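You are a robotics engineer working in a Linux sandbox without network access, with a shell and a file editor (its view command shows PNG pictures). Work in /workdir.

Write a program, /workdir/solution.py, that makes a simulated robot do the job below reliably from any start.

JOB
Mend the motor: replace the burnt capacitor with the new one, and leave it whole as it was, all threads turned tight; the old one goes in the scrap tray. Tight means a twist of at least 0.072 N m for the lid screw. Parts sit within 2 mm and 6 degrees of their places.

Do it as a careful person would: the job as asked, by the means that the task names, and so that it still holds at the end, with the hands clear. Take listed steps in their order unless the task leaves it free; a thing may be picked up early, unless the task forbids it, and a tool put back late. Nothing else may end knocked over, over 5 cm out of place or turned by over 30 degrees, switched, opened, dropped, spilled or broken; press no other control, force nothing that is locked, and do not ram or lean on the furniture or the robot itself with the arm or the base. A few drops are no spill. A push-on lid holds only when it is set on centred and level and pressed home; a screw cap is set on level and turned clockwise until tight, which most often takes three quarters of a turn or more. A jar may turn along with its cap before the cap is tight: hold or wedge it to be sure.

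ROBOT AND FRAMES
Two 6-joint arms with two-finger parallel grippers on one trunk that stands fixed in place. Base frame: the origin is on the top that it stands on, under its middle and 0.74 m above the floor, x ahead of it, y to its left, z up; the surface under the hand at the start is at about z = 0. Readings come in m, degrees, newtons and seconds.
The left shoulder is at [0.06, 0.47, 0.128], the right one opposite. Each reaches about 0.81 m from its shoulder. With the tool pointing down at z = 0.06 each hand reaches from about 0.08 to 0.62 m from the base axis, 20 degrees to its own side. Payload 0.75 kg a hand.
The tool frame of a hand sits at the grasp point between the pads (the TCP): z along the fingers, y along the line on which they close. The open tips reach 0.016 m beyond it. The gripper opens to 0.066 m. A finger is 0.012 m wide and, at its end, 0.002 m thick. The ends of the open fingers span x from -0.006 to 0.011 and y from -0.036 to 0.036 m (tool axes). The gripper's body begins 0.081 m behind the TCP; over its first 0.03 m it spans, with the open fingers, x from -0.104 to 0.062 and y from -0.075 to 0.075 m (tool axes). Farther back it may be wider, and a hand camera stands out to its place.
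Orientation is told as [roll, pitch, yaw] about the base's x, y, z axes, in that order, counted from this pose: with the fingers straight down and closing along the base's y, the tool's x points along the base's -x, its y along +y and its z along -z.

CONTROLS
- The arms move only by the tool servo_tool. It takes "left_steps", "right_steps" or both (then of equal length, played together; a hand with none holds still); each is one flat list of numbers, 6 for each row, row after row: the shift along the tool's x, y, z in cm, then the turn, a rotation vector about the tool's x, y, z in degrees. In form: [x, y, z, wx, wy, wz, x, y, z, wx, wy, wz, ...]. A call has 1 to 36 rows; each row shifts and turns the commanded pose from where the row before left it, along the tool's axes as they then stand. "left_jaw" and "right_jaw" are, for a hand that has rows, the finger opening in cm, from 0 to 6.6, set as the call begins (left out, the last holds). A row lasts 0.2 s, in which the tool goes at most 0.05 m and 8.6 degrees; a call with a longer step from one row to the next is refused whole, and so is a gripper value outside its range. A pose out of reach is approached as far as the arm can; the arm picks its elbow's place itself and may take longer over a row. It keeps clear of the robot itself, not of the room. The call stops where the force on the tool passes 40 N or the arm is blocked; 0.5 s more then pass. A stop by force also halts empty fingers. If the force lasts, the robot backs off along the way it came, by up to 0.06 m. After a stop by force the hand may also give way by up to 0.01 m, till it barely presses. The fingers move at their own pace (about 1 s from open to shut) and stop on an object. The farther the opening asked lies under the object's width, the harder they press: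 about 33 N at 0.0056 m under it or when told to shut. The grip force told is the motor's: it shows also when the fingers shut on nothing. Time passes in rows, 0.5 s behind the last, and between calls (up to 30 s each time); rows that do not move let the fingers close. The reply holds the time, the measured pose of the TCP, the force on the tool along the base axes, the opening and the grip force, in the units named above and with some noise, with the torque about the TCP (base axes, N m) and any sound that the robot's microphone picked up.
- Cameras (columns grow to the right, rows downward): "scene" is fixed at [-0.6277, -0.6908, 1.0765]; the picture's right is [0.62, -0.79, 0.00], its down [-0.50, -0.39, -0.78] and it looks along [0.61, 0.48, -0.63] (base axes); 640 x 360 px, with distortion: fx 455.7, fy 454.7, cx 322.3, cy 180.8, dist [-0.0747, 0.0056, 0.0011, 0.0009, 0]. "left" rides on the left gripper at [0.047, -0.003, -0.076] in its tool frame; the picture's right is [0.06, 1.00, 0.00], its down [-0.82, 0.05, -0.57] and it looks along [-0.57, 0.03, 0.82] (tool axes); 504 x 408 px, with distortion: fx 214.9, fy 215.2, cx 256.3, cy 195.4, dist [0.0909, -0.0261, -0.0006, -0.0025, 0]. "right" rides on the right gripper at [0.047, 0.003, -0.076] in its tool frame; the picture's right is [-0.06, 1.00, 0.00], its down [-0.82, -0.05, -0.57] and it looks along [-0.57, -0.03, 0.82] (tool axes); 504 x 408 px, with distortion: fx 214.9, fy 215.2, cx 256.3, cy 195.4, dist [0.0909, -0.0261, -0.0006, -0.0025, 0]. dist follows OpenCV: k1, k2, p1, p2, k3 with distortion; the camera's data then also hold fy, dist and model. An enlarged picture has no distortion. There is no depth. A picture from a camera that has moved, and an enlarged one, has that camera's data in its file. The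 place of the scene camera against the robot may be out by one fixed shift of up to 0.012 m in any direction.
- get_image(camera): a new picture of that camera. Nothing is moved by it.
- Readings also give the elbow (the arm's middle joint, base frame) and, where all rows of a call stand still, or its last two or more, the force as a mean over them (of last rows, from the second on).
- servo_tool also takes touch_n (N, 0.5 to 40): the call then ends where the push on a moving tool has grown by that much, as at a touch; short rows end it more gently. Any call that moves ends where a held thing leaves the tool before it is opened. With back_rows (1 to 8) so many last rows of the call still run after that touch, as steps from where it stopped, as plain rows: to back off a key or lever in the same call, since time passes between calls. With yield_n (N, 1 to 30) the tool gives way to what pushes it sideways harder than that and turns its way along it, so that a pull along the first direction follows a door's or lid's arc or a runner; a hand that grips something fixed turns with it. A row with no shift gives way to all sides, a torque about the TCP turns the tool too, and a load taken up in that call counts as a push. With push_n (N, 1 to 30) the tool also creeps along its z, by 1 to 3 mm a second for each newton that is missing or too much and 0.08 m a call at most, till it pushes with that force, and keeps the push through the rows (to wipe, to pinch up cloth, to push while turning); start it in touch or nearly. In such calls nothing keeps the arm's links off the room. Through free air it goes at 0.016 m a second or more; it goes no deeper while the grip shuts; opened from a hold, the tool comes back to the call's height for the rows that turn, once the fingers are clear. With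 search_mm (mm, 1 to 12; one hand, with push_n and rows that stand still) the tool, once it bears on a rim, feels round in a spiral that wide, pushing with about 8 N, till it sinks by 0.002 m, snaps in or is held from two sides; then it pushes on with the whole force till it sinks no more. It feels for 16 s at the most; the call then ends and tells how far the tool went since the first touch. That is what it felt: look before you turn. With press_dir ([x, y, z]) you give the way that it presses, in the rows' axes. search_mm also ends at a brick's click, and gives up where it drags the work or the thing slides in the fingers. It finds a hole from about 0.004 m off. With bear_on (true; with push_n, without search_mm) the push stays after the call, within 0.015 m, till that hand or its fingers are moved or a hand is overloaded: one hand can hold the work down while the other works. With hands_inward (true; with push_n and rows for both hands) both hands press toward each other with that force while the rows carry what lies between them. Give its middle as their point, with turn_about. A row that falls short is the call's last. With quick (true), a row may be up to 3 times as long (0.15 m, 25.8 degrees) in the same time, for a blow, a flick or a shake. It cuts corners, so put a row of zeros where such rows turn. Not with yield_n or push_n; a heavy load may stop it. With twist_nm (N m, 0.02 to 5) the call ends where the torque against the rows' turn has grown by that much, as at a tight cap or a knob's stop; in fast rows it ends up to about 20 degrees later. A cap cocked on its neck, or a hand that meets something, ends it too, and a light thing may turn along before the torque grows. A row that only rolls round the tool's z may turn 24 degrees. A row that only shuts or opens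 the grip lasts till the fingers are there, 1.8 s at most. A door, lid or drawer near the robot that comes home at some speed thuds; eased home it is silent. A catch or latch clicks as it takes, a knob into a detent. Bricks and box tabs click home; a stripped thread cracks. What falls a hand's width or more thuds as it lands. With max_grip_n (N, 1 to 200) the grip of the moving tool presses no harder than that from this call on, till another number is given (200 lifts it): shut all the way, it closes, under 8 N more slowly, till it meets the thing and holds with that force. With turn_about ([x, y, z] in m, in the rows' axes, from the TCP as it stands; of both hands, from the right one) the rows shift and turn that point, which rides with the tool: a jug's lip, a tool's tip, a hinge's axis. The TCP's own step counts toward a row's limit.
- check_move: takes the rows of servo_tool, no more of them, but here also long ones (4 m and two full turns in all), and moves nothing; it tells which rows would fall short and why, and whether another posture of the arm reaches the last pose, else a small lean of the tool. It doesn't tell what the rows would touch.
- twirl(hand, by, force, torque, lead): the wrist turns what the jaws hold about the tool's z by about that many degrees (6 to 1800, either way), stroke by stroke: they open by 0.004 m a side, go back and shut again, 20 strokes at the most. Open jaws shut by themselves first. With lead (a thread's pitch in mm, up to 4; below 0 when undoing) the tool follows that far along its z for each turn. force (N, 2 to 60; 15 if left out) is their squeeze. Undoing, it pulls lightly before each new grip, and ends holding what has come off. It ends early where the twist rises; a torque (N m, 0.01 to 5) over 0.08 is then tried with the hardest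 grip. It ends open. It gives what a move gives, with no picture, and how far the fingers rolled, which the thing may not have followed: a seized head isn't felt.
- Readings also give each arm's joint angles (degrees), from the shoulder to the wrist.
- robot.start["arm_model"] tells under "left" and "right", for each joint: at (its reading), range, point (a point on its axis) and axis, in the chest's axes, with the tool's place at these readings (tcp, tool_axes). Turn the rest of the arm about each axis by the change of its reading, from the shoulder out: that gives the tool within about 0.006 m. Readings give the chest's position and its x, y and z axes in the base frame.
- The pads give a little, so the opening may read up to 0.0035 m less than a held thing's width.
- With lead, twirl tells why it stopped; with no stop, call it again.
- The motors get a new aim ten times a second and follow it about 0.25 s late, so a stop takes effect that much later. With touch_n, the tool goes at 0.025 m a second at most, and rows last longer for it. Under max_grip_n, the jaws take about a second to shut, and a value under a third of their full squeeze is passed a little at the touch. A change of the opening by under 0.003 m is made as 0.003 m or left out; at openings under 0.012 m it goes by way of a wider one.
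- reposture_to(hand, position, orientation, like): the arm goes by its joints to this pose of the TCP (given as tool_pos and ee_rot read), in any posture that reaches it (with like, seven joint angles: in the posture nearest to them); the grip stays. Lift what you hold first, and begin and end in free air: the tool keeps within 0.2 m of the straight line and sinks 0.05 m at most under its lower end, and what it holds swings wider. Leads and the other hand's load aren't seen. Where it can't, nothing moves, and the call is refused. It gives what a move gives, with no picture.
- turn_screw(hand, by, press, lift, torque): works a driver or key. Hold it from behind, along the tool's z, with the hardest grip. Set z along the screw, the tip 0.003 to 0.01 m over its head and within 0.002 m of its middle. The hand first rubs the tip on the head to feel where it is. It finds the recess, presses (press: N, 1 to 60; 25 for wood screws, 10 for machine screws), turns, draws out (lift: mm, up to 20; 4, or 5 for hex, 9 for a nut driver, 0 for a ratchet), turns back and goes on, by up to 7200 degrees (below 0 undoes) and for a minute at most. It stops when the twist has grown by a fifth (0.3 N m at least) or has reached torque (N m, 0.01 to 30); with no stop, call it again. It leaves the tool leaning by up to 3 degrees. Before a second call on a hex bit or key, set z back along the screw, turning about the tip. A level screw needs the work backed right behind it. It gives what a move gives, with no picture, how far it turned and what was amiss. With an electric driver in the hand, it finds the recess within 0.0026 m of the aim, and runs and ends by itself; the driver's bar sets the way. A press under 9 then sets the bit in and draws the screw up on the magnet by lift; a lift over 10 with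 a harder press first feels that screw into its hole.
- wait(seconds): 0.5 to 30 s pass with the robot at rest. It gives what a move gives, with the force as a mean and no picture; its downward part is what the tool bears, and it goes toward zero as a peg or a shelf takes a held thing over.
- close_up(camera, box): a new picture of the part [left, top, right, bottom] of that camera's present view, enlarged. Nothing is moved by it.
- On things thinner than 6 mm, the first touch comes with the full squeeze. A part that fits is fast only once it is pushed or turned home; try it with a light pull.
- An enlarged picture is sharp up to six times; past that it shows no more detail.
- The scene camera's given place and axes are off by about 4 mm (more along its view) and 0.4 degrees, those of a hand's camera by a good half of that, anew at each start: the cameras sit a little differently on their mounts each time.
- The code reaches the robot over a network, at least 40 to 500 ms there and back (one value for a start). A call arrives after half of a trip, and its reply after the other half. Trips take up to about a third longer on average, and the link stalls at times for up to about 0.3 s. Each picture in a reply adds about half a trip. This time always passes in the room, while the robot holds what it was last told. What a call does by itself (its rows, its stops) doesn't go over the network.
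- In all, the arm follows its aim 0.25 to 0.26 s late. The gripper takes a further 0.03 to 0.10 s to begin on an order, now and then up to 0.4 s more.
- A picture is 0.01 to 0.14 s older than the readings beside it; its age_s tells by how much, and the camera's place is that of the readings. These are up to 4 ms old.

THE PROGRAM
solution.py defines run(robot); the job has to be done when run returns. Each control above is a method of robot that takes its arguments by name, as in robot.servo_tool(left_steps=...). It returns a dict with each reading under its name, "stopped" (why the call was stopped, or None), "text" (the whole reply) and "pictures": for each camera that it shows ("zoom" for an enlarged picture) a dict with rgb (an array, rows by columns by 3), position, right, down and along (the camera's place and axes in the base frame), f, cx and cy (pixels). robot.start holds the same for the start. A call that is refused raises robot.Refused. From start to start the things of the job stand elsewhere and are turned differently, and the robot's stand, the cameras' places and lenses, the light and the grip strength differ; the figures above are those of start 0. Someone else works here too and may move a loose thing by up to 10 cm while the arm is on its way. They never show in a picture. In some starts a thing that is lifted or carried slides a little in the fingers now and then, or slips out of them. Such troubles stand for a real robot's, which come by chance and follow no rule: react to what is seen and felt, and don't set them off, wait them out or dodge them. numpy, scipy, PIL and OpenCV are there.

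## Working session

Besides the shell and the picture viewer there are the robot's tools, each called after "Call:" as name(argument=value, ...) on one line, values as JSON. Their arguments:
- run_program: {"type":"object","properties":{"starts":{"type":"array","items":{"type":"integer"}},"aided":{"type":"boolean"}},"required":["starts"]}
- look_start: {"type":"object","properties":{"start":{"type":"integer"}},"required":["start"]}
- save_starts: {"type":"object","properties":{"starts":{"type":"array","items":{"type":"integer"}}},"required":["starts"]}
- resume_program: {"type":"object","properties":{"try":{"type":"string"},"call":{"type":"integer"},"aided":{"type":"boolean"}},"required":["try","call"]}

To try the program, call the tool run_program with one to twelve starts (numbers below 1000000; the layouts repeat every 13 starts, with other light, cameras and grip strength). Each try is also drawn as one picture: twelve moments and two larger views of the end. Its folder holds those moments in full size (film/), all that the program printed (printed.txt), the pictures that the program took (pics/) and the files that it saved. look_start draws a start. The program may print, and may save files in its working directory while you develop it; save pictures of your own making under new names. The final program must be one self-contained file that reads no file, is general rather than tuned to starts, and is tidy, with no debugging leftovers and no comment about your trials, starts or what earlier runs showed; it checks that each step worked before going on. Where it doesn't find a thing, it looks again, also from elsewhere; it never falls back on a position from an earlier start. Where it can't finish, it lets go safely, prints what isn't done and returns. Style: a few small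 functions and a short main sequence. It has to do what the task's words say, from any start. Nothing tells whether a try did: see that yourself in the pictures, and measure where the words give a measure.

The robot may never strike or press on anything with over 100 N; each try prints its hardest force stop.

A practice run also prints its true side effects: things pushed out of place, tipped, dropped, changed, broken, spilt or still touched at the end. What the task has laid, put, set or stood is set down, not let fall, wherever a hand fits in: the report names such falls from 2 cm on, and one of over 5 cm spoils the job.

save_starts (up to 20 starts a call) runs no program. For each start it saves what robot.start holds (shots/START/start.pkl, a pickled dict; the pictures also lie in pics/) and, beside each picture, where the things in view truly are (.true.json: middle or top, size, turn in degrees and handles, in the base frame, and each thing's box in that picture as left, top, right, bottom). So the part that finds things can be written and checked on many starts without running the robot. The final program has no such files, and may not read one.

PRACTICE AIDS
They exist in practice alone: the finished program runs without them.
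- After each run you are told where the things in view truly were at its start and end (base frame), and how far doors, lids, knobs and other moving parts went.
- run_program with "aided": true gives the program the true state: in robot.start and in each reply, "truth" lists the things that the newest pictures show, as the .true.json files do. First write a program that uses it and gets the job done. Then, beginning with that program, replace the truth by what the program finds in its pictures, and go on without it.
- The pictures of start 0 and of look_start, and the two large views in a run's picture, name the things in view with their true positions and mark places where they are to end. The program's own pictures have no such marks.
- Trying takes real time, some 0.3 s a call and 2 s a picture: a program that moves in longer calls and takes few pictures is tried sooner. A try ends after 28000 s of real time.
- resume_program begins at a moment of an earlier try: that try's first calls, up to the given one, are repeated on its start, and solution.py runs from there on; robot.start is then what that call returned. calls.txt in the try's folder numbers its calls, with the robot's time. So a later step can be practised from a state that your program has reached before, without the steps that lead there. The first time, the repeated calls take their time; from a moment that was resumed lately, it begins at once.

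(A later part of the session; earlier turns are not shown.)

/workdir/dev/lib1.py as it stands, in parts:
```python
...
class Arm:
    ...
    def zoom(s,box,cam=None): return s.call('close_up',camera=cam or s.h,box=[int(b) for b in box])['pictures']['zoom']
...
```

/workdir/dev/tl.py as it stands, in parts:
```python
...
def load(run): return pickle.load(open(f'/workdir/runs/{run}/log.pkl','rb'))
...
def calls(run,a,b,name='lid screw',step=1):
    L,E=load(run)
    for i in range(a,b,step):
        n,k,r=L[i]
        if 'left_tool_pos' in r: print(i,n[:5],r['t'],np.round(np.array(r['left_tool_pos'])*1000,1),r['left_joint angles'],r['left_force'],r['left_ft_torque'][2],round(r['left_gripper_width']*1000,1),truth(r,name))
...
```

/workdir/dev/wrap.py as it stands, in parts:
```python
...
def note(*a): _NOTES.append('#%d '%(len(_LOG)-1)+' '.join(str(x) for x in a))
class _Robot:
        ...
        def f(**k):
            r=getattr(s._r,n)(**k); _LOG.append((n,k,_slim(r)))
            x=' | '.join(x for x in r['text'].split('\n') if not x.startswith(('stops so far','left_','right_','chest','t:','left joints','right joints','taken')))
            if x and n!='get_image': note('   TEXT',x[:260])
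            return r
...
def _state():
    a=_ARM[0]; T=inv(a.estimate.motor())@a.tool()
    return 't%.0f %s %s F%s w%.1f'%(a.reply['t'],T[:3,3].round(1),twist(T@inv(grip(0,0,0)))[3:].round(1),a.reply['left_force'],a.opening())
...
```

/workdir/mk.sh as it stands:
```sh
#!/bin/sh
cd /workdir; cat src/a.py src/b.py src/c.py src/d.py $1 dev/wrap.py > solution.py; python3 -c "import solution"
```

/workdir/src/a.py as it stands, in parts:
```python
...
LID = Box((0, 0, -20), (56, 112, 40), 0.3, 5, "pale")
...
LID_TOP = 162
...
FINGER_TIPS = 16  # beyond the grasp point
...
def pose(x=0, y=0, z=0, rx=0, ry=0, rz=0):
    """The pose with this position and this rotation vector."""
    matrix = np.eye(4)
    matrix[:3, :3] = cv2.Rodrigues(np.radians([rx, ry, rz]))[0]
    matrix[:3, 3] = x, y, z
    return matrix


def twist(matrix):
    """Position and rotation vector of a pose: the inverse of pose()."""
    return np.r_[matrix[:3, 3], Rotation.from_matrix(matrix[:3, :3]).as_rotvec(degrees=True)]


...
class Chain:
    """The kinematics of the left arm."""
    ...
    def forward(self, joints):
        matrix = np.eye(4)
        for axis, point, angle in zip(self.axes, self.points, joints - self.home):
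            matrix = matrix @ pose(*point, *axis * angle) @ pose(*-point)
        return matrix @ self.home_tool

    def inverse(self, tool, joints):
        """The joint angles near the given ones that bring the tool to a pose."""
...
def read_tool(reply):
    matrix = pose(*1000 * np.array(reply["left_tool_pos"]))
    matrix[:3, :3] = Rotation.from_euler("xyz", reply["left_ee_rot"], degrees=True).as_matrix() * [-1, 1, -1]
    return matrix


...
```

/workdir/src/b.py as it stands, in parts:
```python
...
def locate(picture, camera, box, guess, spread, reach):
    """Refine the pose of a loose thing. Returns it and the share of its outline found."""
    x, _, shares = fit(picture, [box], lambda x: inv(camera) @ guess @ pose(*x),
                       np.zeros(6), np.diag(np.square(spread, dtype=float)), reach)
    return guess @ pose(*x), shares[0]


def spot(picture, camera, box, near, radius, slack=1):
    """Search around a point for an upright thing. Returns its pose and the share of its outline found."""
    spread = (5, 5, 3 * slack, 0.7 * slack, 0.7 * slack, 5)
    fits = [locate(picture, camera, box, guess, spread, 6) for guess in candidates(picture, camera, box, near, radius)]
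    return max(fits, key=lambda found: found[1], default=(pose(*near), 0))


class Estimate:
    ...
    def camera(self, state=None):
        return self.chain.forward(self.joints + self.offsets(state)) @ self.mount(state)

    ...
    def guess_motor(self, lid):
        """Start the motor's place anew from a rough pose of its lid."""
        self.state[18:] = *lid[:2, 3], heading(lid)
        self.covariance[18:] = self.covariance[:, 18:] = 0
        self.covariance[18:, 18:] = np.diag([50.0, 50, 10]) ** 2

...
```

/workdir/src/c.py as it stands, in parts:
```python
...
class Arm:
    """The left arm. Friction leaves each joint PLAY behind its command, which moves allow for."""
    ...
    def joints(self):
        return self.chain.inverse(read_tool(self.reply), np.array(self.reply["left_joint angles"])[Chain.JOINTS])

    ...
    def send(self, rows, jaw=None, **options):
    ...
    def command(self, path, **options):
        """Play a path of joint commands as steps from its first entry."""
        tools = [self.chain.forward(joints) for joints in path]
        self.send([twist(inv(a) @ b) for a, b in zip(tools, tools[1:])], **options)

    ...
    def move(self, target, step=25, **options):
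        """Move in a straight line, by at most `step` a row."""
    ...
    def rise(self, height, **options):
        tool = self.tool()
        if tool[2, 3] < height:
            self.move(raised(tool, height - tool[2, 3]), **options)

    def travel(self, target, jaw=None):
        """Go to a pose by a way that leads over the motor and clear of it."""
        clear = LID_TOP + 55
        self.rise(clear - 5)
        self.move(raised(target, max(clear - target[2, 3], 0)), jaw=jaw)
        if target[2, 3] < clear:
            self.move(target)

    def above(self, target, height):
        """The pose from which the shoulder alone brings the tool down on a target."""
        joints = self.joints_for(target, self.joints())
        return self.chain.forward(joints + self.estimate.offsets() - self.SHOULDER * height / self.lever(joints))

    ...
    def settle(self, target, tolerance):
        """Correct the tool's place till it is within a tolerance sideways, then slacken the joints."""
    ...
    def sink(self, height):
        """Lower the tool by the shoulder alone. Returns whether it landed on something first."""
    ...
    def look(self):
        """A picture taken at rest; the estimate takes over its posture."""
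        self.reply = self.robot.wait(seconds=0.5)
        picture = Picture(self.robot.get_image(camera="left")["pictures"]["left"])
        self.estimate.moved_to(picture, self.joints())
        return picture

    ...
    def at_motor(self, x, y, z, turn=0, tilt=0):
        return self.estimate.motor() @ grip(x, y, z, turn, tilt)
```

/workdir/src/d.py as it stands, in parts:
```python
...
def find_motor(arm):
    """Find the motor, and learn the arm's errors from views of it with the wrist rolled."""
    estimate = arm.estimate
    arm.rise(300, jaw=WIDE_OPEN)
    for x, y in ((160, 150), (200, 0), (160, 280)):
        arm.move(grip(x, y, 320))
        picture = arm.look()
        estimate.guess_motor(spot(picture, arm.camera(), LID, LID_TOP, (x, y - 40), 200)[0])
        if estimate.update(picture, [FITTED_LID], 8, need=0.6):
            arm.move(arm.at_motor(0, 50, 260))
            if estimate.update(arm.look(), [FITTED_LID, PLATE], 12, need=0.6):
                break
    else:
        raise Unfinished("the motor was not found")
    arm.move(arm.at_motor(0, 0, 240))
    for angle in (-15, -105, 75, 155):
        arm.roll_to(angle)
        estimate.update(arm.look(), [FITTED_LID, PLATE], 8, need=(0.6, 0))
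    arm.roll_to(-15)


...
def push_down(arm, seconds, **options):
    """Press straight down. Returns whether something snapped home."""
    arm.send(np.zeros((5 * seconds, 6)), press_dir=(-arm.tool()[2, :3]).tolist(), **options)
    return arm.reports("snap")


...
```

View /workdir/start0/pics/000_scene.png

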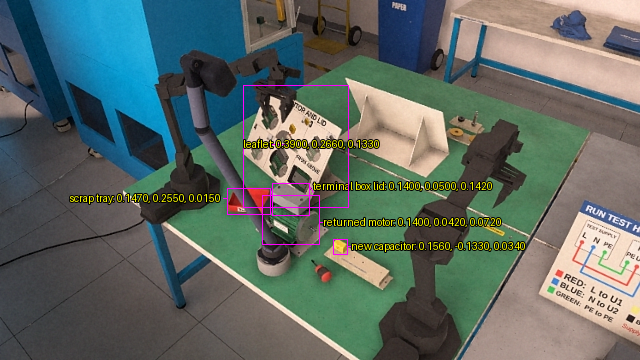

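```bash
cd /workdir && ls v pics | head -80; ls runs | head -60 | tr '\n' ' '; grep -h RES runs/035_*/notes.txt | cut -c1-260 | head -20
```

```text
pics:

v:
a.png
b.png
c.png
002_start1 003_start2 003_start3 004_start3 005_start3 006_start3 007_start3 008_start3 008_start8 009_start3 010_start3 013_start3 014_start3 015_start3 016_start3 017_start3 018_start3 019_start3 020_start3 021_start3 022_start3 023_start3 024_start3 025_start3 026_start3 027_start3 028_start3 029_start3 030_start3 031_start3 032_start3 033_start100 033_start101 033_start102 033_start103 033_start104 033_start105 033_start106 033_start107 033_start108 033_start109 033_start110 033_start111 034_start200 034_start201 034_start202 035_start201 035_start203 035_start204 035_start205 035_start206 035_start207 035_start208 035_start209 036_start210 036_start211 036_start212 036_start213 036_start214 036_start215 #60 RES undone 109.0 stroke 205 True -99.0 z179.1 w7.5 | 0.06 1 Y -99.0 z179.1 | 0.072 1 Y -99.0 z179.3 | 0.08 1 Y -99.0 z179.4 | 0.09 23 n -100.0 z179.6 | mean 0.092 -101.0 w7.5 31.9
#107 RES undone 108.0 stroke 196 True -95.0 z178.0 w7.8 | 0.06 1 Y -95.0 z178.1 | 0.072 1 Y -95.0 z178.2 | 0.08 2 Y -95.0 z178.2 | 0.09 3 Y -95.0 z178.2 | mean 0.093 -96.0 w7.5 31.9
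#63 RES undone 101.0 stroke 208 True -80.0 z177.9 w7.8 | 0.06 11 Y -89.0 z177.8 | 0.072 10 Y -94.0 z177.7 | 0.08 10 Y -95.0 z177.8 | 0.09 23 n -98.0 z177.9 | mean 0.092 -100.0 w7.8 32.8
#110 RES undone 108.0 stroke 204 True -96.0 z177.9 w7.8 | 0.06 4 Y -96.0 z177.9 | 0.072 9 Y -97.0 z178.0 | 0.08 24 n -97.0 z178.1 | 0.09 24 n -98.0 z178.1 | mean 0.092 -102.0 w7.8 33.2
#60 RES undone 109.0 stroke 197 True -88.0 z177.9 w7.6 | 0.06 3 Y -91.0 z178.0 | 0.072 3 Y -92.0 z178.0 | 0.08 7 Y -94.0 z177.9 | 0.09 14 Y -100.0 z178.3 | mean 0.085 -101.0 w7.8 33.4
#105 RES undone 108.0 stroke 206 True -83.0 z178.2 w7.8 | 0.06 13 Y -89.0 z178.3 | 0.072 2 Y -92.0 z178.4 | 0.08 5 Y -94.0 z178.5 | 0.09 7 Y -95.0 z178.6 | mean 0.100 -96.0 w7.3 33.1
#60 RES undone 108.0 stroke 209 True -72.0 z178.1 w7.6 | 0.06 24 n -89.0 z178.2 | 0.072 7 Y -93.0 z178.3 | 0.08 8 Y -94.0 z178.3 | 0.09 23 n -95.0 z178.3 | mean 0.089 -96.0 w7.6 32.9
#109 RES undone 109.0 stroke 58 True 51.0 z178.3 w8.0 | 0.06 24 n 27.0 z178.2 | 0.072 24 n 4.0 z178.3 | 0.08 23 n -20.0 z178.2 | 0.09 23 n -43.0 z178.2 | mean 0.016 -73.0 w8.0 33.3
#61 RES undone 103.0 stroke 16 True 86.0 z177.9 w7.8 | 0.06 24 n 63.0 z177.9 | 0.072 24 n 40.0 z177.9 | 0.08 24 n 16.0 z177.7 | 0.09 23 n -8.0 z177.7 | mean 0.018 -37.0 w7.8 32.9
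#107 RES undone 107.0 stroke 127 True -17.0 z177.9 w7.8 | 0.06 24 n -41.0 z178.0 | 0.072 23 n -64.0 z177.9 | 0.08 23 n -85.0 z178.2 | 0.09 4 Y -89.0 z178.2 | mean 0.070 -91.0 w7.8 32.9
#60 RES undone 108.0 stroke 215 True -79.0 z178.1 w7.8 | 0.06 10 Y -88.0 z178.1 | 0.072 4 Y -91.0 z178.5 | 0.08 17 Y -92.0 z179.0 | 0.09 18 Y -93.0 z179.1 | mean 0.086 -94.0 w7.4 31.3
#105 RES undone 109.0 stroke 82 True 28.0 z178.1 w7.8 | 0.06 24 n 4.0 z178.3 | 0.072 24 n -19.0 z178.4 | 0.08 23 n -43.0 z178.3 | 0.09 23 n -65.0 z178.2 | mean 0.057 -91.0 w7.7 31.2
#63 RES undone 109.0 stroke 209 True -74.0 z177.7 w7.6 | 0.06 16 Y -89.0 z177.7 | 0.072 4 Y -91.0 z177.7 | 0.08 3 Y -92.0 z177.7 | 0.09 6 Y -92.0 z177.6 | mean 0.096 -95.0 w7.8 32.9
#114 RES undone 109.0 stroke 209 True -72.0 z177.8 w7.6 | 0.06 18 Y -88.0 z178.6 | 0.072 14 Y -91.0 z178.6 | 0.08 23 n -93.0 z178.9 | 0.09 9 Y -94.0 z178.9 | mean 0.077 -100.0 w0.0 25.3
#59 RES undone 108.0 stroke 212 True -84.0 z178.4 w8.0 | 0.06 5 Y -89.0 z178.4 | 0.072 7 Y -95.0 z178.3 | 0.08 8 Y -96.0 z178.4 | 0.09 11 Y -97.0 z178.4 | mean 0.092 -98.0 w7.7 33.1
#105 RES undone 109.0 stroke 78 True 31.0 z178.4 w7.7 | 0.06 24 n 8.0 z178.6 | 0.072 23 n -15.0 z178.5 | 0.08 24 n -39.0 z178.4 | 0.09 23 n -62.0 z178.1 | mean 0.038 -90.0 w7.7 32.9
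```

```bash
cd /workdir && cat runs/036_start210/printed.txt | tail -30; ls runs/001* runs/002* | head -40; ls runs/00[1-4]*/pics | head -60
```

```text
runs/002_start1:
pics
runs/002_start1/pics:
000_left.json
000_left.png
000_right.json
000_right.png
000_scene.json
000_scene.png

runs/003_start2/pics:
000_left.json
000_left.png
000_right.json
000_right.png
000_scene.json
000_scene.png
001_zoom.json
001_zoom.png
002_zoom.json
002_zoom.png
003_zoom.json
003_zoom.png
004_zoom.json
004_zoom.png
005_zoom.json
005_zoom.png
006_zoom.json
006_zoom.png

runs/003_start3/pics:
000_left.json
000_left.png
000_right.json
000_right.png
000_scene.json
000_scene.png
001_zoom.json
001_zoom.png
002_zoom.json
002_zoom.png
003_zoom.json
003_zoom.png
004_zoom.json
004_zoom.png
005_zoom.json
005_zoom.png

runs/004_start3/pics:
000_left.json
000_left.png
000_right.json
000_right.png
000_scene.json
000_scene.png
006_left.json
006_left.png
007_zoom.json
007_zoom.png
013_left.json
013_left.png
014_zoom.jsonls: cannot access 'runs/001*': No such file or directory
```

```bash
cd /workdir && python3 -c "
import cv2,glob,numpy as np
fs=sorted(glob.glob('runs/003_start3/pics/*zoom.png'))+sorted(glob.glob('runs/004_start3/pics/*zoom.png'))[:1]
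ims=[cv2.resize(cv2.imread(f),(560,420)) for f in fs][:6]
while len(ims)<6: ims.append(np.zeros_like(ims[0]))
cv2.imwrite('v/a.png',np.vstack([np.hstack(ims[:3]),np.hstack(ims[3:])]))"
```

```text
(no output)
```

View /workdir/v/a.png

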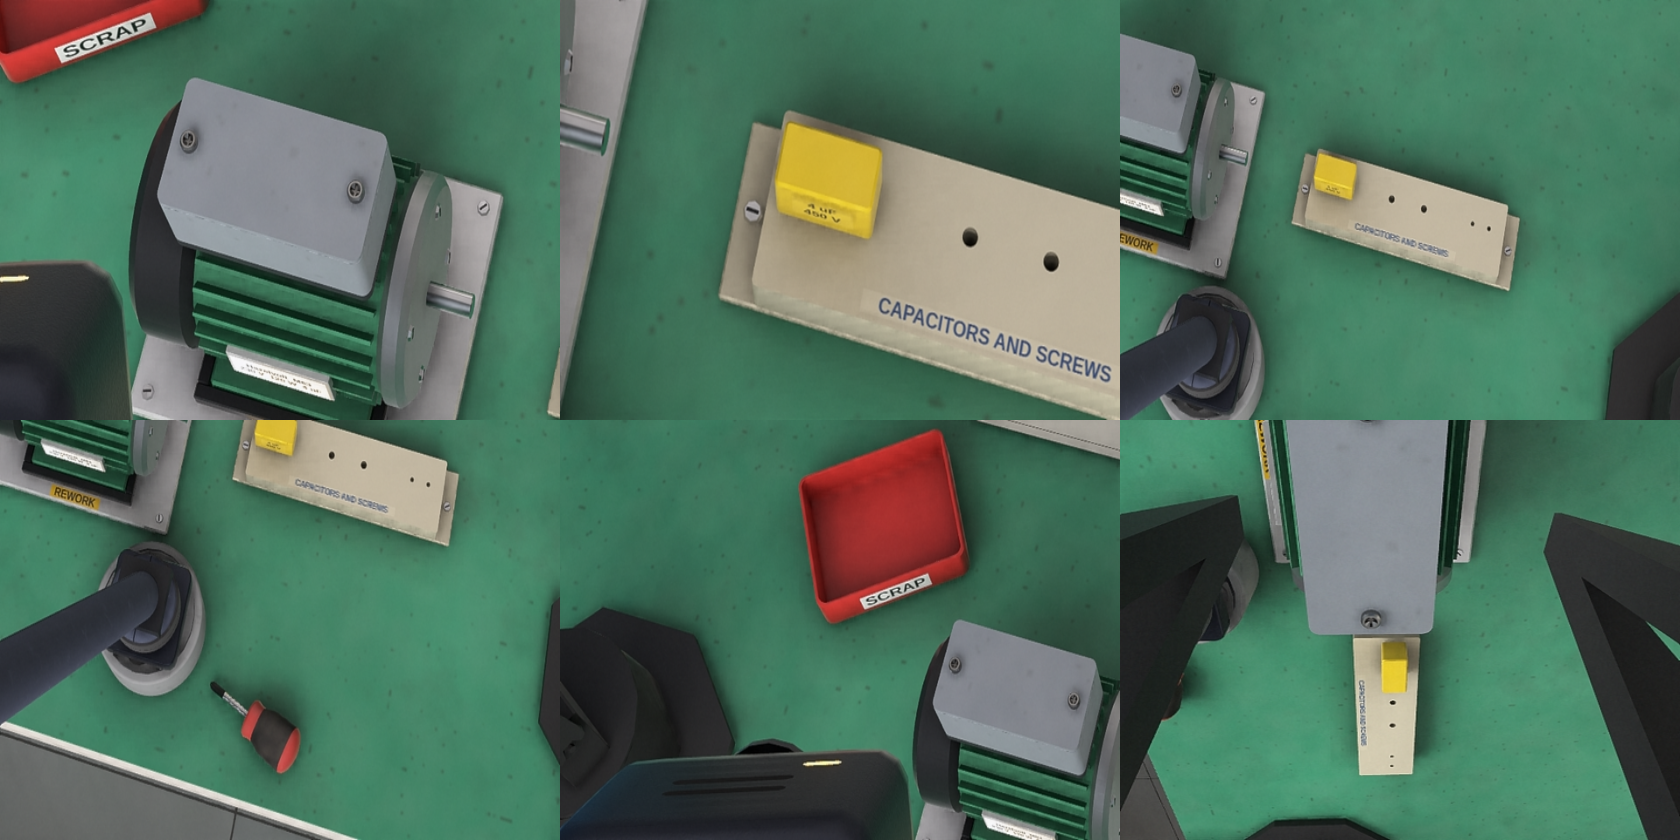

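```bash
cd /workdir && python3 -c "
import cv2,glob,numpy as np
fs=sorted(glob.glob('runs/003_start2/pics/*zoom.png'))
ims=[cv2.resize(cv2.imread(f),(560,420)) for f in fs][:6]
while len(ims)<6: ims.append(np.zeros_like(ims[0]))
cv2.imwrite('v/a.png',np.vstack([np.hstack(ims[:3]),np.hstack(ims[3:])]))"
```

```text
(no output)
```

View /workdir/v/a.png

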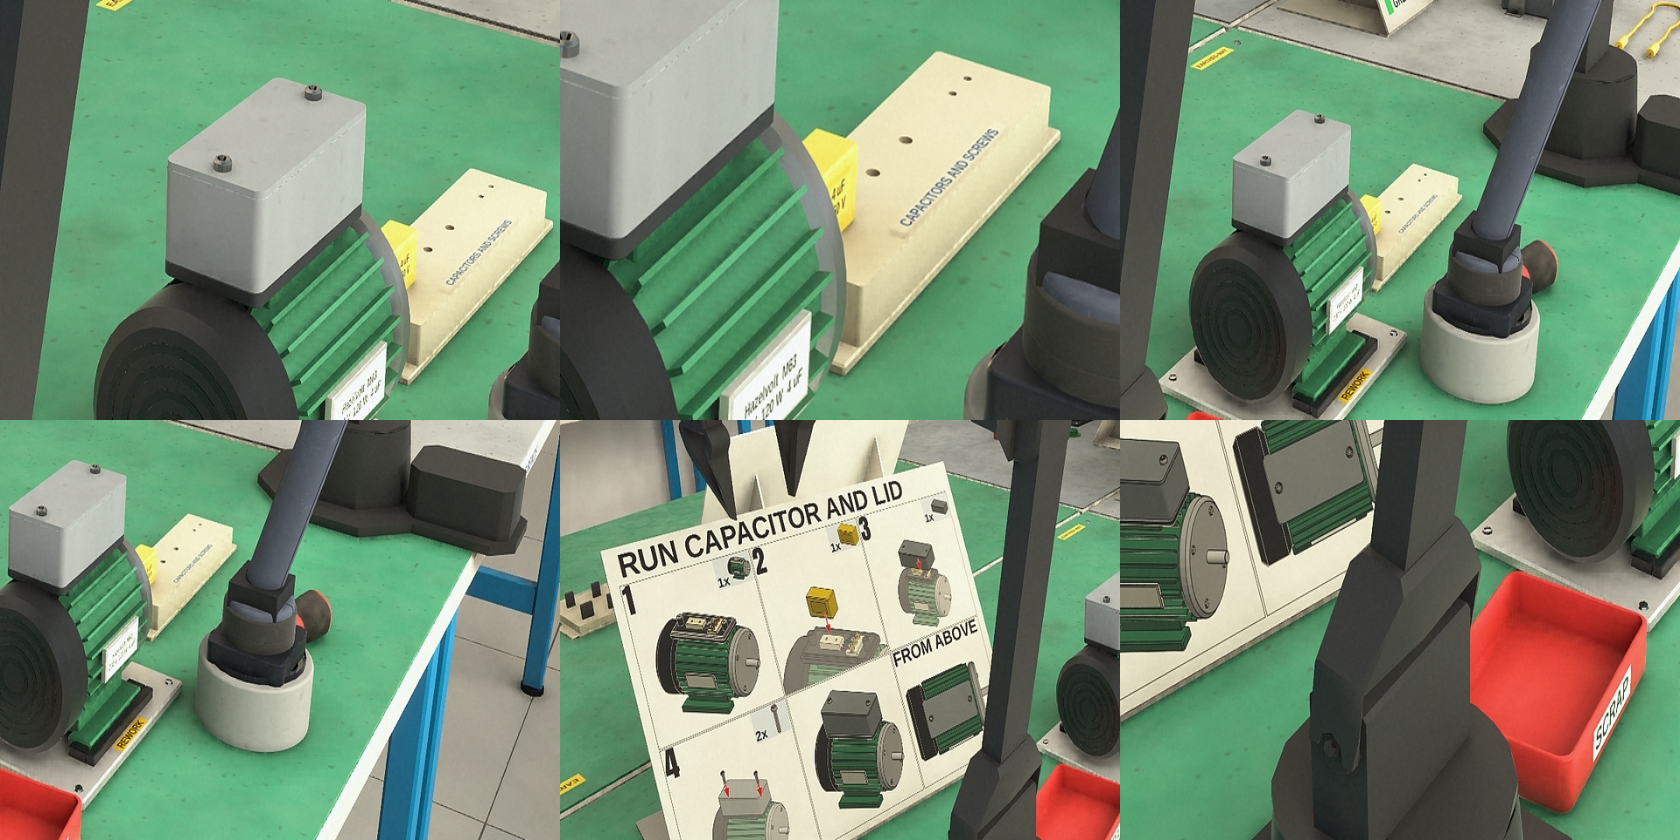

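```bash
cd /workdir && for s in 210 211 213 214 215 216 217 218 219 220 221; do echo == $s; grep -E "push_down|heard" runs/036_start$s/notes.txt | cut -c1-130; grep -A1 -E "push_down" runs/036_start$s/notes.txt | tail -1 | cut -c1-130; done 2>&1 | head -90; python3 - <<'E'
exec(open('/workdir/dev/tl.py').read())
calls('036_start212',183,194,'new cap')
L,E=load('036_start212'); print(L[186][2]['text'])
E
```

```text
== 210
#129    TEXT heard: pop
#187 push_down (1) False t299 [ -0.8  12.9 152.8] [-12.7   0.2   0.4] F[-3.5, -11.3, 9.9] w18.7
#188    TEXT heard: snap
#188 push_down (1) True t301 [ -0.9  13.4 150.4] [-13.8   0.    0.3] F[-6.2, -6.0, 20.2] w18.7
#191 jaw (1)  t304 [  3.1  19.5 140.6] [-12.2   0.1   1. ] F[-2.1, 0.0, 2.1] w33.4
== 211
== 213
#131    TEXT heard: pop
#184 push_down (1) False t315 [ -0.4  12.6 154.6] [-13.8   0.2   0.7] F[-1.3, -13.5, 3.3] w18.7
#185    TEXT heard: snap
#185 push_down (1) True t318 [ -0.3  12.5 152.8] [-14.7   0.    0.8] F[-3.9, -6.1, 19.9] w18.7
#188 jaw (1)  t321 [  3.2  18.  141.7] [-12.9   0.2   1.4] F[-0.7, 0.7, 0.8] w33.7
== 214
#121    TEXT heard: pop
#173 push_down (1) False t295 [ -1.1  11.8 153.6] [-14.9  -0.8   0.2] F[1.2, -0.6, 2.5] w18.8
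#174 push_down (1) False t298 [ -1.2  12.3 153.4] [-16.1  -1.1   0.1] F[-1.5, 7.8, 19.7] w18.8
#175 push_down (1) False t300 [ -0.7  11.8 153.1] [-16.4  -1.2   0.1] F[-0.9, 10.9, 22.5] w18.8
#176 push_down (1) False t303 [ -0.8  11.1 151.5] [-17.   -1.4   0.1] F[-1.5, 11.2, 29.3] w18.8
#177    TEXT heard: snap
#177 push_down (1) True t306 [ -0.5  11.1 149.4] [-17.5  -1.5   0.2] F[-3.0, 14.3, 32.7] w18.8
#180 jaw (1)  t308 [  2.7  11.8 140.4] [-16.6  -1.8   0.4] F[3.9, 7.3, 19.1] w33.2
== 215
#152    TEXT heard: pop
#204 push_down (1) False t328 [ -1.7  11.7 152.5] [-13.7  -0.7  -0.4] F[0.7, -1.1, -0.1] w18.8
#205 push_down (1) False t330 [ -1.8  11.8 152. ] [-14.9  -1.   -0.3] F[-2.2, 7.6, 19.6] w18.8
#206 push_down (1) False t333 [ -1.7  11.4 151. ] [-15.4  -1.1  -0.3] F[-2.0, 10.5, 24.1] w18.8
#207    TEXT heard: snap
#207 push_down (1) True t336 [ -1.6  11.1 148.1] [-16.   -1.2  -0.2] F[-2.5, 13.0, 29.7] w18.8
#210 jaw (1)  t339 [ -2.   11.  148.1] [-16.1  -0.9  -0.2] F[0.1, -1.3, 0.0] w33.8
== 216
#124    TEXT heard: pop
#176    TEXT the left tool went since the first touch: [-0.0002, -0.0001, -0.0052] | heard: snap | stopped in row 5 (left hand): i
#176 push_down (1) True t301 [ -0.8  11.8 149.8] [-11.2   0.2   0.9] F[0.3, -0.1, 6.1] w18.7
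#179 jaw (1)  t304 [ -0.9  11.8 149.8] [-11.3   0.2   0.9] F[0.6, -0.2, 2.0] w33.7
== 217
#125    TEXT heard: pop
#175 push_down (1) False t322 [ -0.6  13.4 153.9] [-13.9  -0.5   0. ] F[0.3, -1.2, 1.8] w18.7
#176 push_down (1) False t324 [ -0.8  13.5 153.6] [-15.1  -0.9   0. ] F[-2.1, 9.1, 18.9] w18.7
#177 push_down (1) False t327 [ -0.6  12.9 152.3] [-15.8  -1.    0.1] F[-2.7, 10.7, 23.0] w18.7
#178    TEXT heard: snap
#178 push_down (1) True t330 [ -0.8  12.1 150. ] [-16.3  -1.    0.1] F[-2.7, 11.2, 25.8] w19.0
#181 jaw (1)  t334 [ -0.5  12.2 149.9] [-16.3  -1.2   0.1] F[0.7, -1.0, -0.1] w33.8
== 218
#123    TEXT heard: pop
#183 push_down (1) False t309 [  0.3  11.1 156.1] [-12.7   0.2   0.2] F[0.6, -0.7, -3.1] w18.9
#184 push_down (1) False t312 [  0.3  11.7 156. ] [-14.   -0.2   0.2] F[-1.5, 7.0, 18.8] w18.9
#185    TEXT heard: snap
#185 push_down (1) True t314 [  0.6  11.2 152.2] [-14.8  -0.3   0.2] F[-2.5, 9.9, 26.3] w18.9
#188 jaw (1)  t317 [  2.2  11.1 139.7] [-13.5   0.    0.3] F[-0.6, -0.6, 2.1] w33.8
== 219
#133    TEXT heard: pop
#183    TEXT the left tool went since the first touch: [0.0014, 0.0036, -0.0072] | heard: snap | stopped in row 5 (left hand): it 
#183 push_down (1) True t293 [  0.2  13.3 150.3] [-13.3   0.1  -0.2] F[-1.1, 0.4, 0.8] w18.9
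#186 jaw (1)  t296 [  0.3  13.3 150.3] [-13.3   0.1  -0.2] F[0.3, 0.0, -0.4] w33.8
== 220
#125    TEXT heard: pop
#180 push_down (1) False t279 [ -0.5   9.7 154.4] [-12.4  -0.2   0.4] F[0.6, -1.3, 1.7] w18.9
#181 push_down (1) False t282 [ -0.8   9.6 154. ] [-13.6  -0.6   0.1] F[-2.8, 9.5, 20.0] w18.9
#182 push_down (1) False t284 [ -0.7   8.9 152.5] [-14.1  -0.6   0.2] F[-2.1, 9.2, 23.3] w18.9
#183 push_down (1) False t287 [ -0.9   8.4 150.6] [-14.7  -0.7   0.2] F[-1.8, 9.8, 24.1] w18.9
#184 push_down (1) False t290 [ -0.9   7.8 149.4] [-15.2  -0.7   0.3] F[-3.7, 12.6, 31.8] w18.9
#187 jaw (1)  t292 [  2.3   8.5 139.4] [-14.1  -0.8   0.5] F[2.4, 4.4, 17.1] w33.6
== 221
#125    TEXT heard: pop
#185 push_down (1) False t349 [ -0.6  10.7 154.5] [-13.3  -0.3  -0.1] F[6.3, -10.6, 10.0] w18.7
#186 push_down (1) False t352 [ -0.8  11.4 154.1] [-14.5  -0.6  -0.2] F[4.3, -1.1, 19.9] w18.7
#187    TEXT heard: snap
#187 push_down (1) True t355 [ -0.8  11.5 152.2] [-15.   -0.8  -0.1] F[3.2, -2.9, 24.6] w18.7
#190 jaw (1)  t358 [ -3.9  14.6 139.3] [-13.3   0.1  -0.1] F[3.8, -1.1, 7.8] w33.1
183 servo 333.1 [133.8  64.  163.1] [75.5, 3.4, 0.0, 99.7, 9.6, 64.9, -14.1] [0.1, 2.2, 7.6] -0.08 18.8 [([140, 65, 146], -90, 0)]
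184 servo 334.2 [134.   63.3 162.3] [75.5, 3.5, 0.0, 99.7, 9.7, 64.9, -14.2] [0.5, -0.8, -5.0] -0.04 18.8 [([140, 65, 145], -90, 0)]
185 servo 352.0 [133.7  63.8 159.5] [76.0, 2.8, 0.0, 101.2, 8.8, 62.7, -13.7] [-0.3, -0.4, 5.0] -0.03 18.8 [([140, 64, 143], -90, 1)]
186 servo 355.0 [133.8  64.1 158.9] [76.0, 1.9, 0.0, 102.8, 8.8, 60.4, -13.8] [-1.0, 8.7, 18.5] -0.04 18.8 [([139, 64, 142], -90, 1)]
187 servo 357.9 [134.1  63.4 158.1] [76.0, 1.7, 0.0, 103.2, 8.8, 59.5, -13.8] [0.7, 12.1, 24.7] -0.04 18.8 [([140, 64, 142], -90, 2)]
188 servo 360.8 [134.3  62.9 156.7] [76.0, 1.6, 0.0, 103.8, 8.8, 58.5, -13.9] [-0.4, 12.0, 28.2] -0.02 18.8 [([140, 63, 141], -90, 4)]
189 servo 363.7 [134.7  62.  155.3] [76.1, 1.4, 0.0, 104.4, 8.9, 57.4, -13.9] [0.3, 14.6, 31.3] 0.01 18.8 [([140, 63, 141], -90, 5)]
190 wait 365.1 [134.7  61.9 155.1] [76.1, 1.4, 0.0, 104.5, 8.9, 57.3, -13.9] [0.4, 14.2, 31.9] 0.05 18.8 [([140, 63, 141], -90, 5)]
192 servo 367.0 [137.4  61.9 145.4] [75.9, 2.5, 0.0, 104.8, 8.5, 56.7, -14.1] [5.3, 6.1, 19.1] -0.1 33.0 [([140, 63, 141], -90, 5)]
193 servo 368.6 [131.2  61.6 195.1] [76.1, 2.2, 0.0, 95.1, 8.9, 69.8, -14.0] [-0.3, 0.2, -2.5] -0.01 33.7 [([140, 63, 141], -90, 5)]
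t: 355.0
left_tool_pos: [0.1338, 0.0641, 0.1589]
left_ee_rot: [-5.1, -16.3, -85.6]
left_force: [-1.0, 8.7, 18.5]
left_mean force: [-0.38, 8.47, 17.23]
left_ft_torque: [0.5, 0.07, -0.04]
left_gripper_width: 0.0188
left_grasp_force: 32.7
left_joint angles: [76.0, 1.9, 0.0, 102.8, 8.8, 60.4, -13.8]
left_elbow: [0.077, 0.4029, 0.4259]
right_tool_pos: [0.3008, -0.4694, 0.3258]
right_ee_rot: [0.1, 0.5, 0.2]
right_force: [0.0, -0.5, -0.1]
right_mean force: [0.03, -0.09, 0.08]
right_ft_torque: [0.0, -0.01, 0.0]
right_gripper_width: 0.0659
right_grasp_force: 0.1
right_joint angles: [0.0, -19.2, 0.0, 90.8, 0.2, 108.9, -0.2]
right_elbow: [0.0177, -0.47, 0.4308]
left joints allow a turn about the tool's z of: [160.0, -190.0]
chest position: [0.0001, 0.0001, 0.1282]
chest axes: [[1.0, 0.0, 0.0001], [0.0, 1.0, 0.0], [-0.0001, 0.0, 1.0]]
```

```bash
cd /workdir && cat > dev/k.py <<'E'
exec(open('/workdir/dev/tl.py').read())
for run in ['036_start210','036_start212','036_start213','036_start217','036_start220']:
    L,E=load(run); ch=Chain(L[0][2]); C=read_tool(L[0][2]); X=[];Y=[]
    for n,k,r in L[1:]:
        if n=='get_image': continue
        if r['stopped']: break
        if n=='servo_tool':
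            for row in np.reshape(k['left_steps'],(-1,6)): C=C@pose(*row*[10,10,10,1,1,1])
        q=ch.inverse(read_tool(r),np.array(r['left_joint angles'])[Chain.JOINTS]); qc=ch.inverse(C,q)
        T=ch.forward(q); J=np.array([np.r_[(ch.forward(q+d)[:3,3]-T[:3,3])/1000,np.radians(twist(ch.forward(q+d)@inv(T))[3:])] for d in 0.01*np.eye(6)])/np.radians(0.01)
        X.append(qc-q); Y.append(J@np.r_[r['left_force'],r['left_ft_torque']])
    X=np.array(X);Y=np.array(Y)
    print(run,len(X),[ '%.2f(%.2f) r%.2f'%(*np.polyfit(X[:,i],Y[:,i],1),np.corrcoef(X[:,i],Y[:,i])[0,1]) for i in range(6)])
E
python3 dev/k.py
```

```text
036_start210 97 ['-0.06(0.04) r-0.03', '-0.61(-0.43) r-0.44', '-1.83(0.17) r-0.62', '-0.23(0.17) r-0.27', '0.76(0.33) r0.30', '0.00(0.00) r0.06']
036_start212 96 ['-0.52(-0.09) r-0.32', '-0.50(-0.60) r-0.36', '-1.34(-0.05) r-0.45', '-0.11(0.06) r-0.11', '0.36(0.19) r0.12', '-0.00(-0.00) r-0.09']
036_start213 99 ['-0.25(-0.07) r-0.18', '-0.50(-0.44) r-0.41', '-1.69(-0.31) r-0.59', '-0.15(0.12) r-0.19', '0.24(0.07) r0.09', '-0.01(-0.00) r-0.21']
036_start217 90 ['-0.22(-0.07) r-0.19', '-0.85(-0.59) r-0.50', '-2.12(-0.35) r-0.70', '-0.19(0.11) r-0.22', '0.49(0.25) r0.20', '-0.01(0.00) r-0.25']
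036_start220 93 ['0.23(0.04) r0.10', '-0.58(-0.34) r-0.42', '-1.76(-0.22) r-0.69', '-0.46(0.21) r-0.39', '0.53(0.28) r0.19', '-0.01(0.00) r-0.27']
```

```bash
cd /workdir && python3 - <<'E'
import re
s=open('src/d.py').read()
s=s.replace("estimate.guess_motor(spot(picture, arm.camera(), LID, LID_TOP, (x, y - 40), 200)[0])","estimate.guess_motor(spot(picture, arm.camera(), LID, (x, y - 40, LID_TOP), 200, slack=4)[0])")
s=s.replace('''    picture = arm.look()
    guess = spot(picture, arm.camera(), box, near[2, 3], near[:2, 3], radius)[0]
    found, share = locate(picture, arm.camera(), box, guess, (5, 5, 3, 0.7, 0.7, 5), 5)
''','''    found, share = spot(arm.look(), arm.camera(), box, near[:3, 3], radius)
''')
open('src/d.py','w').write(s)
E
cat > dev/e.py <<'E'

def land(arm):
    target=arm.at_motor(0,14,LID_TOP+FINGER_TIPS)
    arm.move(arm.above(target,12),step=8); arm.settle(arm.above(target,8),0.7); arm.sink(target[2,3]-9)
def tell(arm,tag,q0):
    note('RES',tag,'dq',(arm.joints()-q0).round(1),_state(),arm.reply.get('left_mean force'),arm.reply['left_ft_torque'],(arm.reply['stopped'] or '')[:40])
def dev_run(robot):
    arm=Arm(robot); find_motor(arm)
    arm.travel(arm.at_motor(0,14,LID_TOP+45),0)
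    for ratio in (0,-0.3,0.3,0.6,0.9):
        land(arm); q0=arm.joints(); c=q0+arm.lead; tell(arm,'landed',q0)
        for s in (2,3,4):
            n=q0+np.array([0,s,ratio*s,0,0,0]); arm.command([c,(c+n)/2,n,n,n,n]); c=n; tell(arm,'r%.1f s%d'%(ratio,s),q0)
            if arm.reply['stopped']: break
        else: arm.command([c,q0+arm.lead])
        arm.rise(LID_TOP+40,step=8)
    land(arm); q0=arm.joints()
    push_down(arm,2,push_n=25); tell(arm,'push',q0)
    arm.send(np.zeros((5,6)),yield_n=1); tell(arm,'yield',q0)
    arm.rise(LID_TOP+50,step=8); tell(arm,'up',q0)
    land(arm); q0=arm.joints()
    push_down(arm,2,push_n=25,yield_n=2); tell(arm,'push+yield',q0)
    push_down(arm,1,push_n=1); tell(arm,'push1',q0)
    arm.rise(LID_TOP+50,step=8); tell(arm,'up',q0)
E
./mk.sh dev/e.py
```

```text
(no output)
```

Call:
run_program(starts=[211], aided=true)

```text
start 211: the program ran to its end; ended at 130 s after 115 calls; force stops 2, the hardest at 44 N; side effects: none; picture: runs/037_start211/film.png
truly, at the start (base frame, m): terminal box lid middle [0.14, 0.1, 0.142], turned -90.0 degrees; new capacitor middle [0.156, -0.083, 0.034], turned -90.0 degrees; scrap top [0.273, 0.29, 0.004], turned -59.0 degrees; leaflet middle [0.469, 0.287, 0.133], turned -89.0 degrees; scrap tray middle [0.273, 0.29, 0.015], turned -59.0 degrees; returned motor middle [0.14, 0.092, 0.072], turned -90.0 degrees
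truly, at the end (base frame, m): terminal box lid middle [0.14, 0.1, 0.142], turned -90.0 degrees; new capacitor middle [0.156, -0.083, 0.034], turned -90.0 degrees; lid screw middle [0.14, 0.146, 0.149], turned -90.0 degrees; lid screw middle [0.14, 0.054, 0.149], turned -90.0 degrees; scrap top [0.273, 0.29, 0.004], turned -59.0 degrees; returned motor middle [0.14, 0.092, 0.072], turned -90.0 degrees; scrap tray middle [0.273, 0.29, 0.015], turned -59.0 degrees; stubby screwdriver middle [-0.044, -0.109, 0.017], turned 71.0 degrees; leaflet middle [0.469, 0.287, 0.133], turned -89.0 degrees
```

```bash
cd /workdir && grep RES runs/037_start211/notes.txt | cut -c1-230
```

```text
#34 RES landed dq [0. 0. 0. 0. 0. 0.] t37 [  0.4  13.5 174.4] [ 0.8  0.1 -0.1] F[0.5, 1.2, 4.4] w0.0 None [0.07, -0.01, 0.0] 
#35 RES r0.0 s2 dq [-0.1  0.  -0.   0.1 -0.  -0.1] t38 [  0.4  13.4 174.2] [ 0.8  0.2 -0.1] F[-1.5, 6.2, 10.3] w0.0 [-1.76, 6.02, 10.15] [-0.06, -0.01, -0.02] 
#36 RES r0.0 s3 dq [-0.   0.2 -0.1  0.1  0.2 -0. ] t40 [  0.3  13.4 174.1] [ 0.9  0.2 -0.1] F[-3.1, 9.0, 17.6] w0.0 [-2.17, 9.28, 17.52] [0.02, 0.0, 0.0] 
#37 RES r0.0 s4 dq [-0.   0.4 -0.4  0.1  0.6 -0.1] t42 [  0.3  13.2 174. ] [ 1.3  0.3 -0.2] F[-3.4, 12.1, 21.5] w0.0 [-2.48, 12.15, 21.47] [0.01, -0.02, -0.01] 
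#48 RES landed dq [0. 0. 0. 0. 0. 0.] t52 [  0.9  13.5 174.4] [ 0.6  0.3 -0.1] F[-0.8, 1.6, -1.0] w0.0 None [0.0, -0.03, 0.0] 
#49 RES r-0.3 s2 dq [-0.   0.7 -0.8  0.   0.4 -0. ] t54 [  1.6  11.1 174.3] [ 0.9  0.4 -0.1] F[-3.0, 7.8, 4.8] w0.0 [-2.4, 7.38, 4.18] [-0.07, 0.0, 0.0] 
#50 RES r-0.3 s3 dq [-0.   0.7 -0.8  0.   0.4 -0. ] t56 [  1.6  10.8 174.2] [ 0.9  0.4 -0.1] F[-3.5, 13.2, 10.2] w0.0 [-3.44, 13.06, 10.63] [0.08, -0.02, -0.01] 
#51 RES r-0.3 s4 dq [-0.   1.2 -1.3  0.1  0.8  0. ] t57 [  1.6   9.5 173.9] [ 1.1  0.5 -0.1] F[-4.6, 12.2, 15.3] w0.0 [-4.23, 13.08, 14.94] [0.24, 0.01, -0.04] 
#61 RES landed dq [0. 0. 0. 0. 0. 0.] t67 [ -0.4  12.6 174.5] [ 0.3  0.2 -0.1] F[0.3, 0.3, -0.8] w0.0 None [-0.15, -0.09, 0.03] 
#62 RES r0.3 s2 dq [ 0.  -0.   0.1  0.  -0.  -0.1] t69 [ -0.6  12.7 174.3] [ 0.4  0.2 -0.2] F[0.2, 2.2, 14.5] w0.0 [0.04, 1.62, 13.85] [-0.02, -0.04, 0.02] 
#63 RES r0.3 s3 dq [ 0.1  0.1 -0.  -0.   0.  -0. ] t70 [ -0.7  12.6 174.1] [ 0.4  0.2 -0.2] F[-0.2, 3.3, 24.6] w0.0 [-1.18, 2.89, 23.69] [0.12, -0.06, 0.0] 
#64 RES r0.3 s4 dq [ 0.1  0.1  0.  -0.   0.  -0. ] t72 [ -0.8  12.6 174. ] [ 0.4  0.2 -0.2] F[-0.8, 3.7, 29.3] w0.0 [-0.99, 3.51, 29.15] [0.04, -0.05, 0.03] 
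#76 RES landed dq [0. 0. 0. 0. 0. 0.] t84 [ -0.8  13.1 174.5] [ 0.6  0.3 -0.2] F[-0.9, 1.3, 3.7] w0.0 None [-0.01, -0.03, -0.03] 
#77 RES r0.6 s2 dq [ 0. -0.  0. -0. -0.  0.] t85 [ -1.   13.1 174.3] [ 0.6  0.3 -0.2] F[0.4, -5.8, 23.1] w0.0 [1.12, -5.53, 22.3] [0.21, -0.04, -0.01] 
#78 RES r0.6 s3 dq [ 0.  -0.1  0.1  0.  -0.2  0. ] t87 [ -1.1  13.2 174.1] [ 0.5  0.3 -0.2] F[-0.4, -4.2, 38.4] w0.0 [0.2, -4.24, 37.93] [0.31, 0.0, -0.04] 
#79 RES r0.6 s4 dq [ 0.3 -0.1  0.1 -0.1 -0.1  0.1] t88 [ -2.4  13.  174.6] [ 0.5  0.2 -0.4] F[-0.1, 0.4, 0.5] w0.2 None [0.07, 0.03, 0.03] stopped in row 2 (left hand): the force 
#89 RES landed dq [0. 0. 0. 0. 0. 0.] t98 [ -0.2  14.3 174.4] [ 0.3  0.4 -0. ] F[-1.8, 1.7, 0.6] w0.0 None [-0.07, 0.0, 0.05] 
#90 RES r0.9 s2 dq [-0.1 -0.1  0.2  0.1 -0.3 -0.1] t99 [ -0.1  14.4 174.1] [ 0.1  0.5 -0. ] F[0.8, -8.8, 28.0] w0.0 [0.82, -8.54, 27.38] [0.2, -0.07, -0.01] 
#91 RES r0.9 s3 dq [-0.  -0.2  0.3 -0.  -0.4 -0. ] t101 [  0.   14.4 174.4] [ 0.   0.3 -0. ] F[-0.7, 1.7, 4.1] w0.0 [0.88, -9.16, 38.04] [0.08, 0.05, 0.02] stopped in row 5 (left hand): the force 
#102 RES push dq [ 0.1 -1.3  1.6 -0.2 -2.2  0.1] t113 [ -1.7  14.7 174.2] [-1.  -0.4 -0.3] F[-0.7, 6.8, 27.6] w0.0 [-1.07, 6.26, 24.01] [0.56, 0.06, -0.01] 
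#103 RES yield dq [ 0.1 -0.5  0.5 -0.1 -0.1 -0. ] t115 [ -2.2  16.4 175. ] [ 0.6  0.1 -0.3] F[-1.4, 5.0, -3.0] w0.0 [-0.81, 4.39, 5.19] [-0.1, -0.09, 0.02] 
#104 RES up dq [ 0.2 -0.6 -5.8 -0.2  7.   0.5] t117 [ -2.2  15.  208.4] [1.3 0.  0.1] F[0.6, -0.5, -2.1] w0.0 None [-0.12, 0.0, 0.01] 
#113 RES push+yield dq [ 0.1 -1.2  1.5 -0.1 -2.1  0.1] t127 [ -0.1  14.1 174.1] [-1.3 -0.5  0. ] F[-0.5, 5.9, 28.8] w0.0 [-1.41, 5.57, 22.99] [0.53, 0.08, -0.01] 
#114 RES push1 dq [ 0.1  0.1 -0.1 -0.2  0.5  0.3] t128 [ -0.1  14.9 174.4] [ 0.8 -0.1  0.1] F[0.5, 2.9, -0.8] w0.0 [-0.66, 2.95, 5.2] [-0.17, -0.04, 0.02] 
#115 RES up dq [ 0.2  0.1 -6.2 -0.3  7.3  0.4] t130 [  0.2  13.8 205.8] [ 1.6 -0.1  0.3] F[0.2, -0.2, -2.7] w0.0 None [-0.17, -0.03, 0.03] 
```

```bash
cd /workdir && grep -l "trying again" runs/036_*/printed.txt | xargs grep "trying again"; python3 - <<'E'
exec(open('/workdir/dev/tl.py').read())
import re
for run in ['036_start215']:
    print(''.join(l[:150]+'\n' for l in open(f'/workdir/runs/{run}/notes.txt').read().split('\n')[8:32]))
E
```

```text
runs/036_start213/printed.txt:tighten_screw: a screw did not get tight; trying again
runs/036_start213/printed.txt:tighten_screw: a screw did not get tight; trying again
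runs/036_start214/printed.txt:tighten_screw: a screw did not get tight; trying again
runs/036_start215/printed.txt:undo_screw: a part slipped out of the fingers; trying again
runs/036_start215/printed.txt:tighten_screw: the fingers missed a screw; trying again
runs/036_start215/printed.txt:tighten_screw: a screw did not get tight; trying again
runs/036_start216/printed.txt:tighten_screw: a screw did not get tight; trying again
runs/036_start216/printed.txt:tighten_screw: a screw did not get tight; trying again
runs/036_start217/printed.txt:tighten_screw: a screw did not get tight; trying again
runs/036_start217/printed.txt:tighten_screw: a screw did not get tight; trying again
#24   fit [56, 150] [0.93 0.79] moved [-1.1  0.6 -0.7  0.1  0.  -0.1]
#25 jaw (1)  t29 [  1.1  46.1 205.5] [ 0.2 -0.1  0.3] F[0.0, 1.3, 0.3] w18.4
#28 settle (2)  t32 [ -0.2  47.3 185.6] [-1.2 -0.4 -0. ] F[0.3, 2.5, 0.1] w18.4
#32 sink (4) True t36 [  0.1  46.2 177. ] [ 0.4  0.1 -0. ] F[-0.3, -0.9, 5.4] w18.4
#32 reach_screw (12)  t36 [  0.1  46.1 177.9] [ 0.4  0.1 -0. ] F[-0.3, -0.9, 5.4] w18.4
#34 stroke (2) False t43 [ -0.4  45.1 178.4] [  0.    0.2 167.7] F[0.6, -3.2, 0.9] w8.0
#36 stroke (2) False t52 [ -0.3  45.5 178.8] [  0.2   0.  168.2] F[1.0, 0.0, 6.5] w8.0
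#38 stroke (2) False t61 [ -0.4  45.9 179.3] [  0.3  -0.  168.2] F[0.4, 0.1, 8.5] w7.8
#40 stroke (2) False t71 [ -0.4  46.3 179.9] [  0.1   0.  167.8] F[-0.7, 0.3, 6.7] w7.8
#42 stroke (2) False t80 [ -0.   46.1 179.9] [  0.    0.3 168.2] F[-1.9, 0.3, 0.0] w7.8
#44 stroke (2) False t88 [  0.2  46.1 179.4] [ -0.1   0.2 168.1] F[-0.2, -2.1, 6.1] w7.8
#45 jaw (1)  t90 [  0.1  46.2 179.5] [ -0.1   0.2 168.5] F[0.2, 1.8, -1.1] w17.8
#47 undo_screw (27)  t94 [  0.5  46.2 208.2] [ 0.1 -0.  -0.3] F[0.5, -0.1, -1.6] w17.8
#52   fit [56, 150] [0.52 0.4 ] moved [-0.1 -0.6 -0.3 -0.  -0.  -0. ]
#53 jaw (1)  t100 [  0.3 -47.2 206.8] [-0.  -0.5  0.1] F[0.6, -5.8, 1.7] w18.4
#59 settle (5)  t106 [  0.  -45.3 186.9] [-1.1 -0.3 -0. ] F[0.2, -2.2, -0.6] w18.4
#64 sink (5) True t110 [ -0.7 -46.4 177.6] [ 0.5 -0.  -0.1] F[-1.4, 2.6, 2.0] w18.4
#64 reach_screw (17)  t110 [ -0.7 -46.4 177.8] [ 0.5 -0.  -0.1] F[-1.4, 2.6, 2.0] w18.4
#66    TEXT stopped in row 8 (left hand): the held thing left the tool; the commanded pose is now the measured one
#67 jaw (1)  t117 [  6.9 -50.  178.6] [  0.1  -1.4 -84.8] F[0.2, -2.0, 0.2] w14.0
#73   fit [56, 150] [0.52 0.39] moved [-0.2 -0.  -0.4  0.  -0.1 -0. ]
#74 jaw (1)  t125 [ -0.5 -46.7 208.6] [-0.7  0.  -0.2] F[0.1, -4.5, 0.9] w17.6
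#81 settle (6)  t132 [  0.5 -43.4 184. ] [-0.9 -0.1  0. ] F[-1.2, 0.5, -1.7] w17.6
#86 sink (5) True t136 [  0.7 -44.8 178.2] [0.5 0.1 0. ] F[-0.3, 2.3, 4.7] w17.6
```

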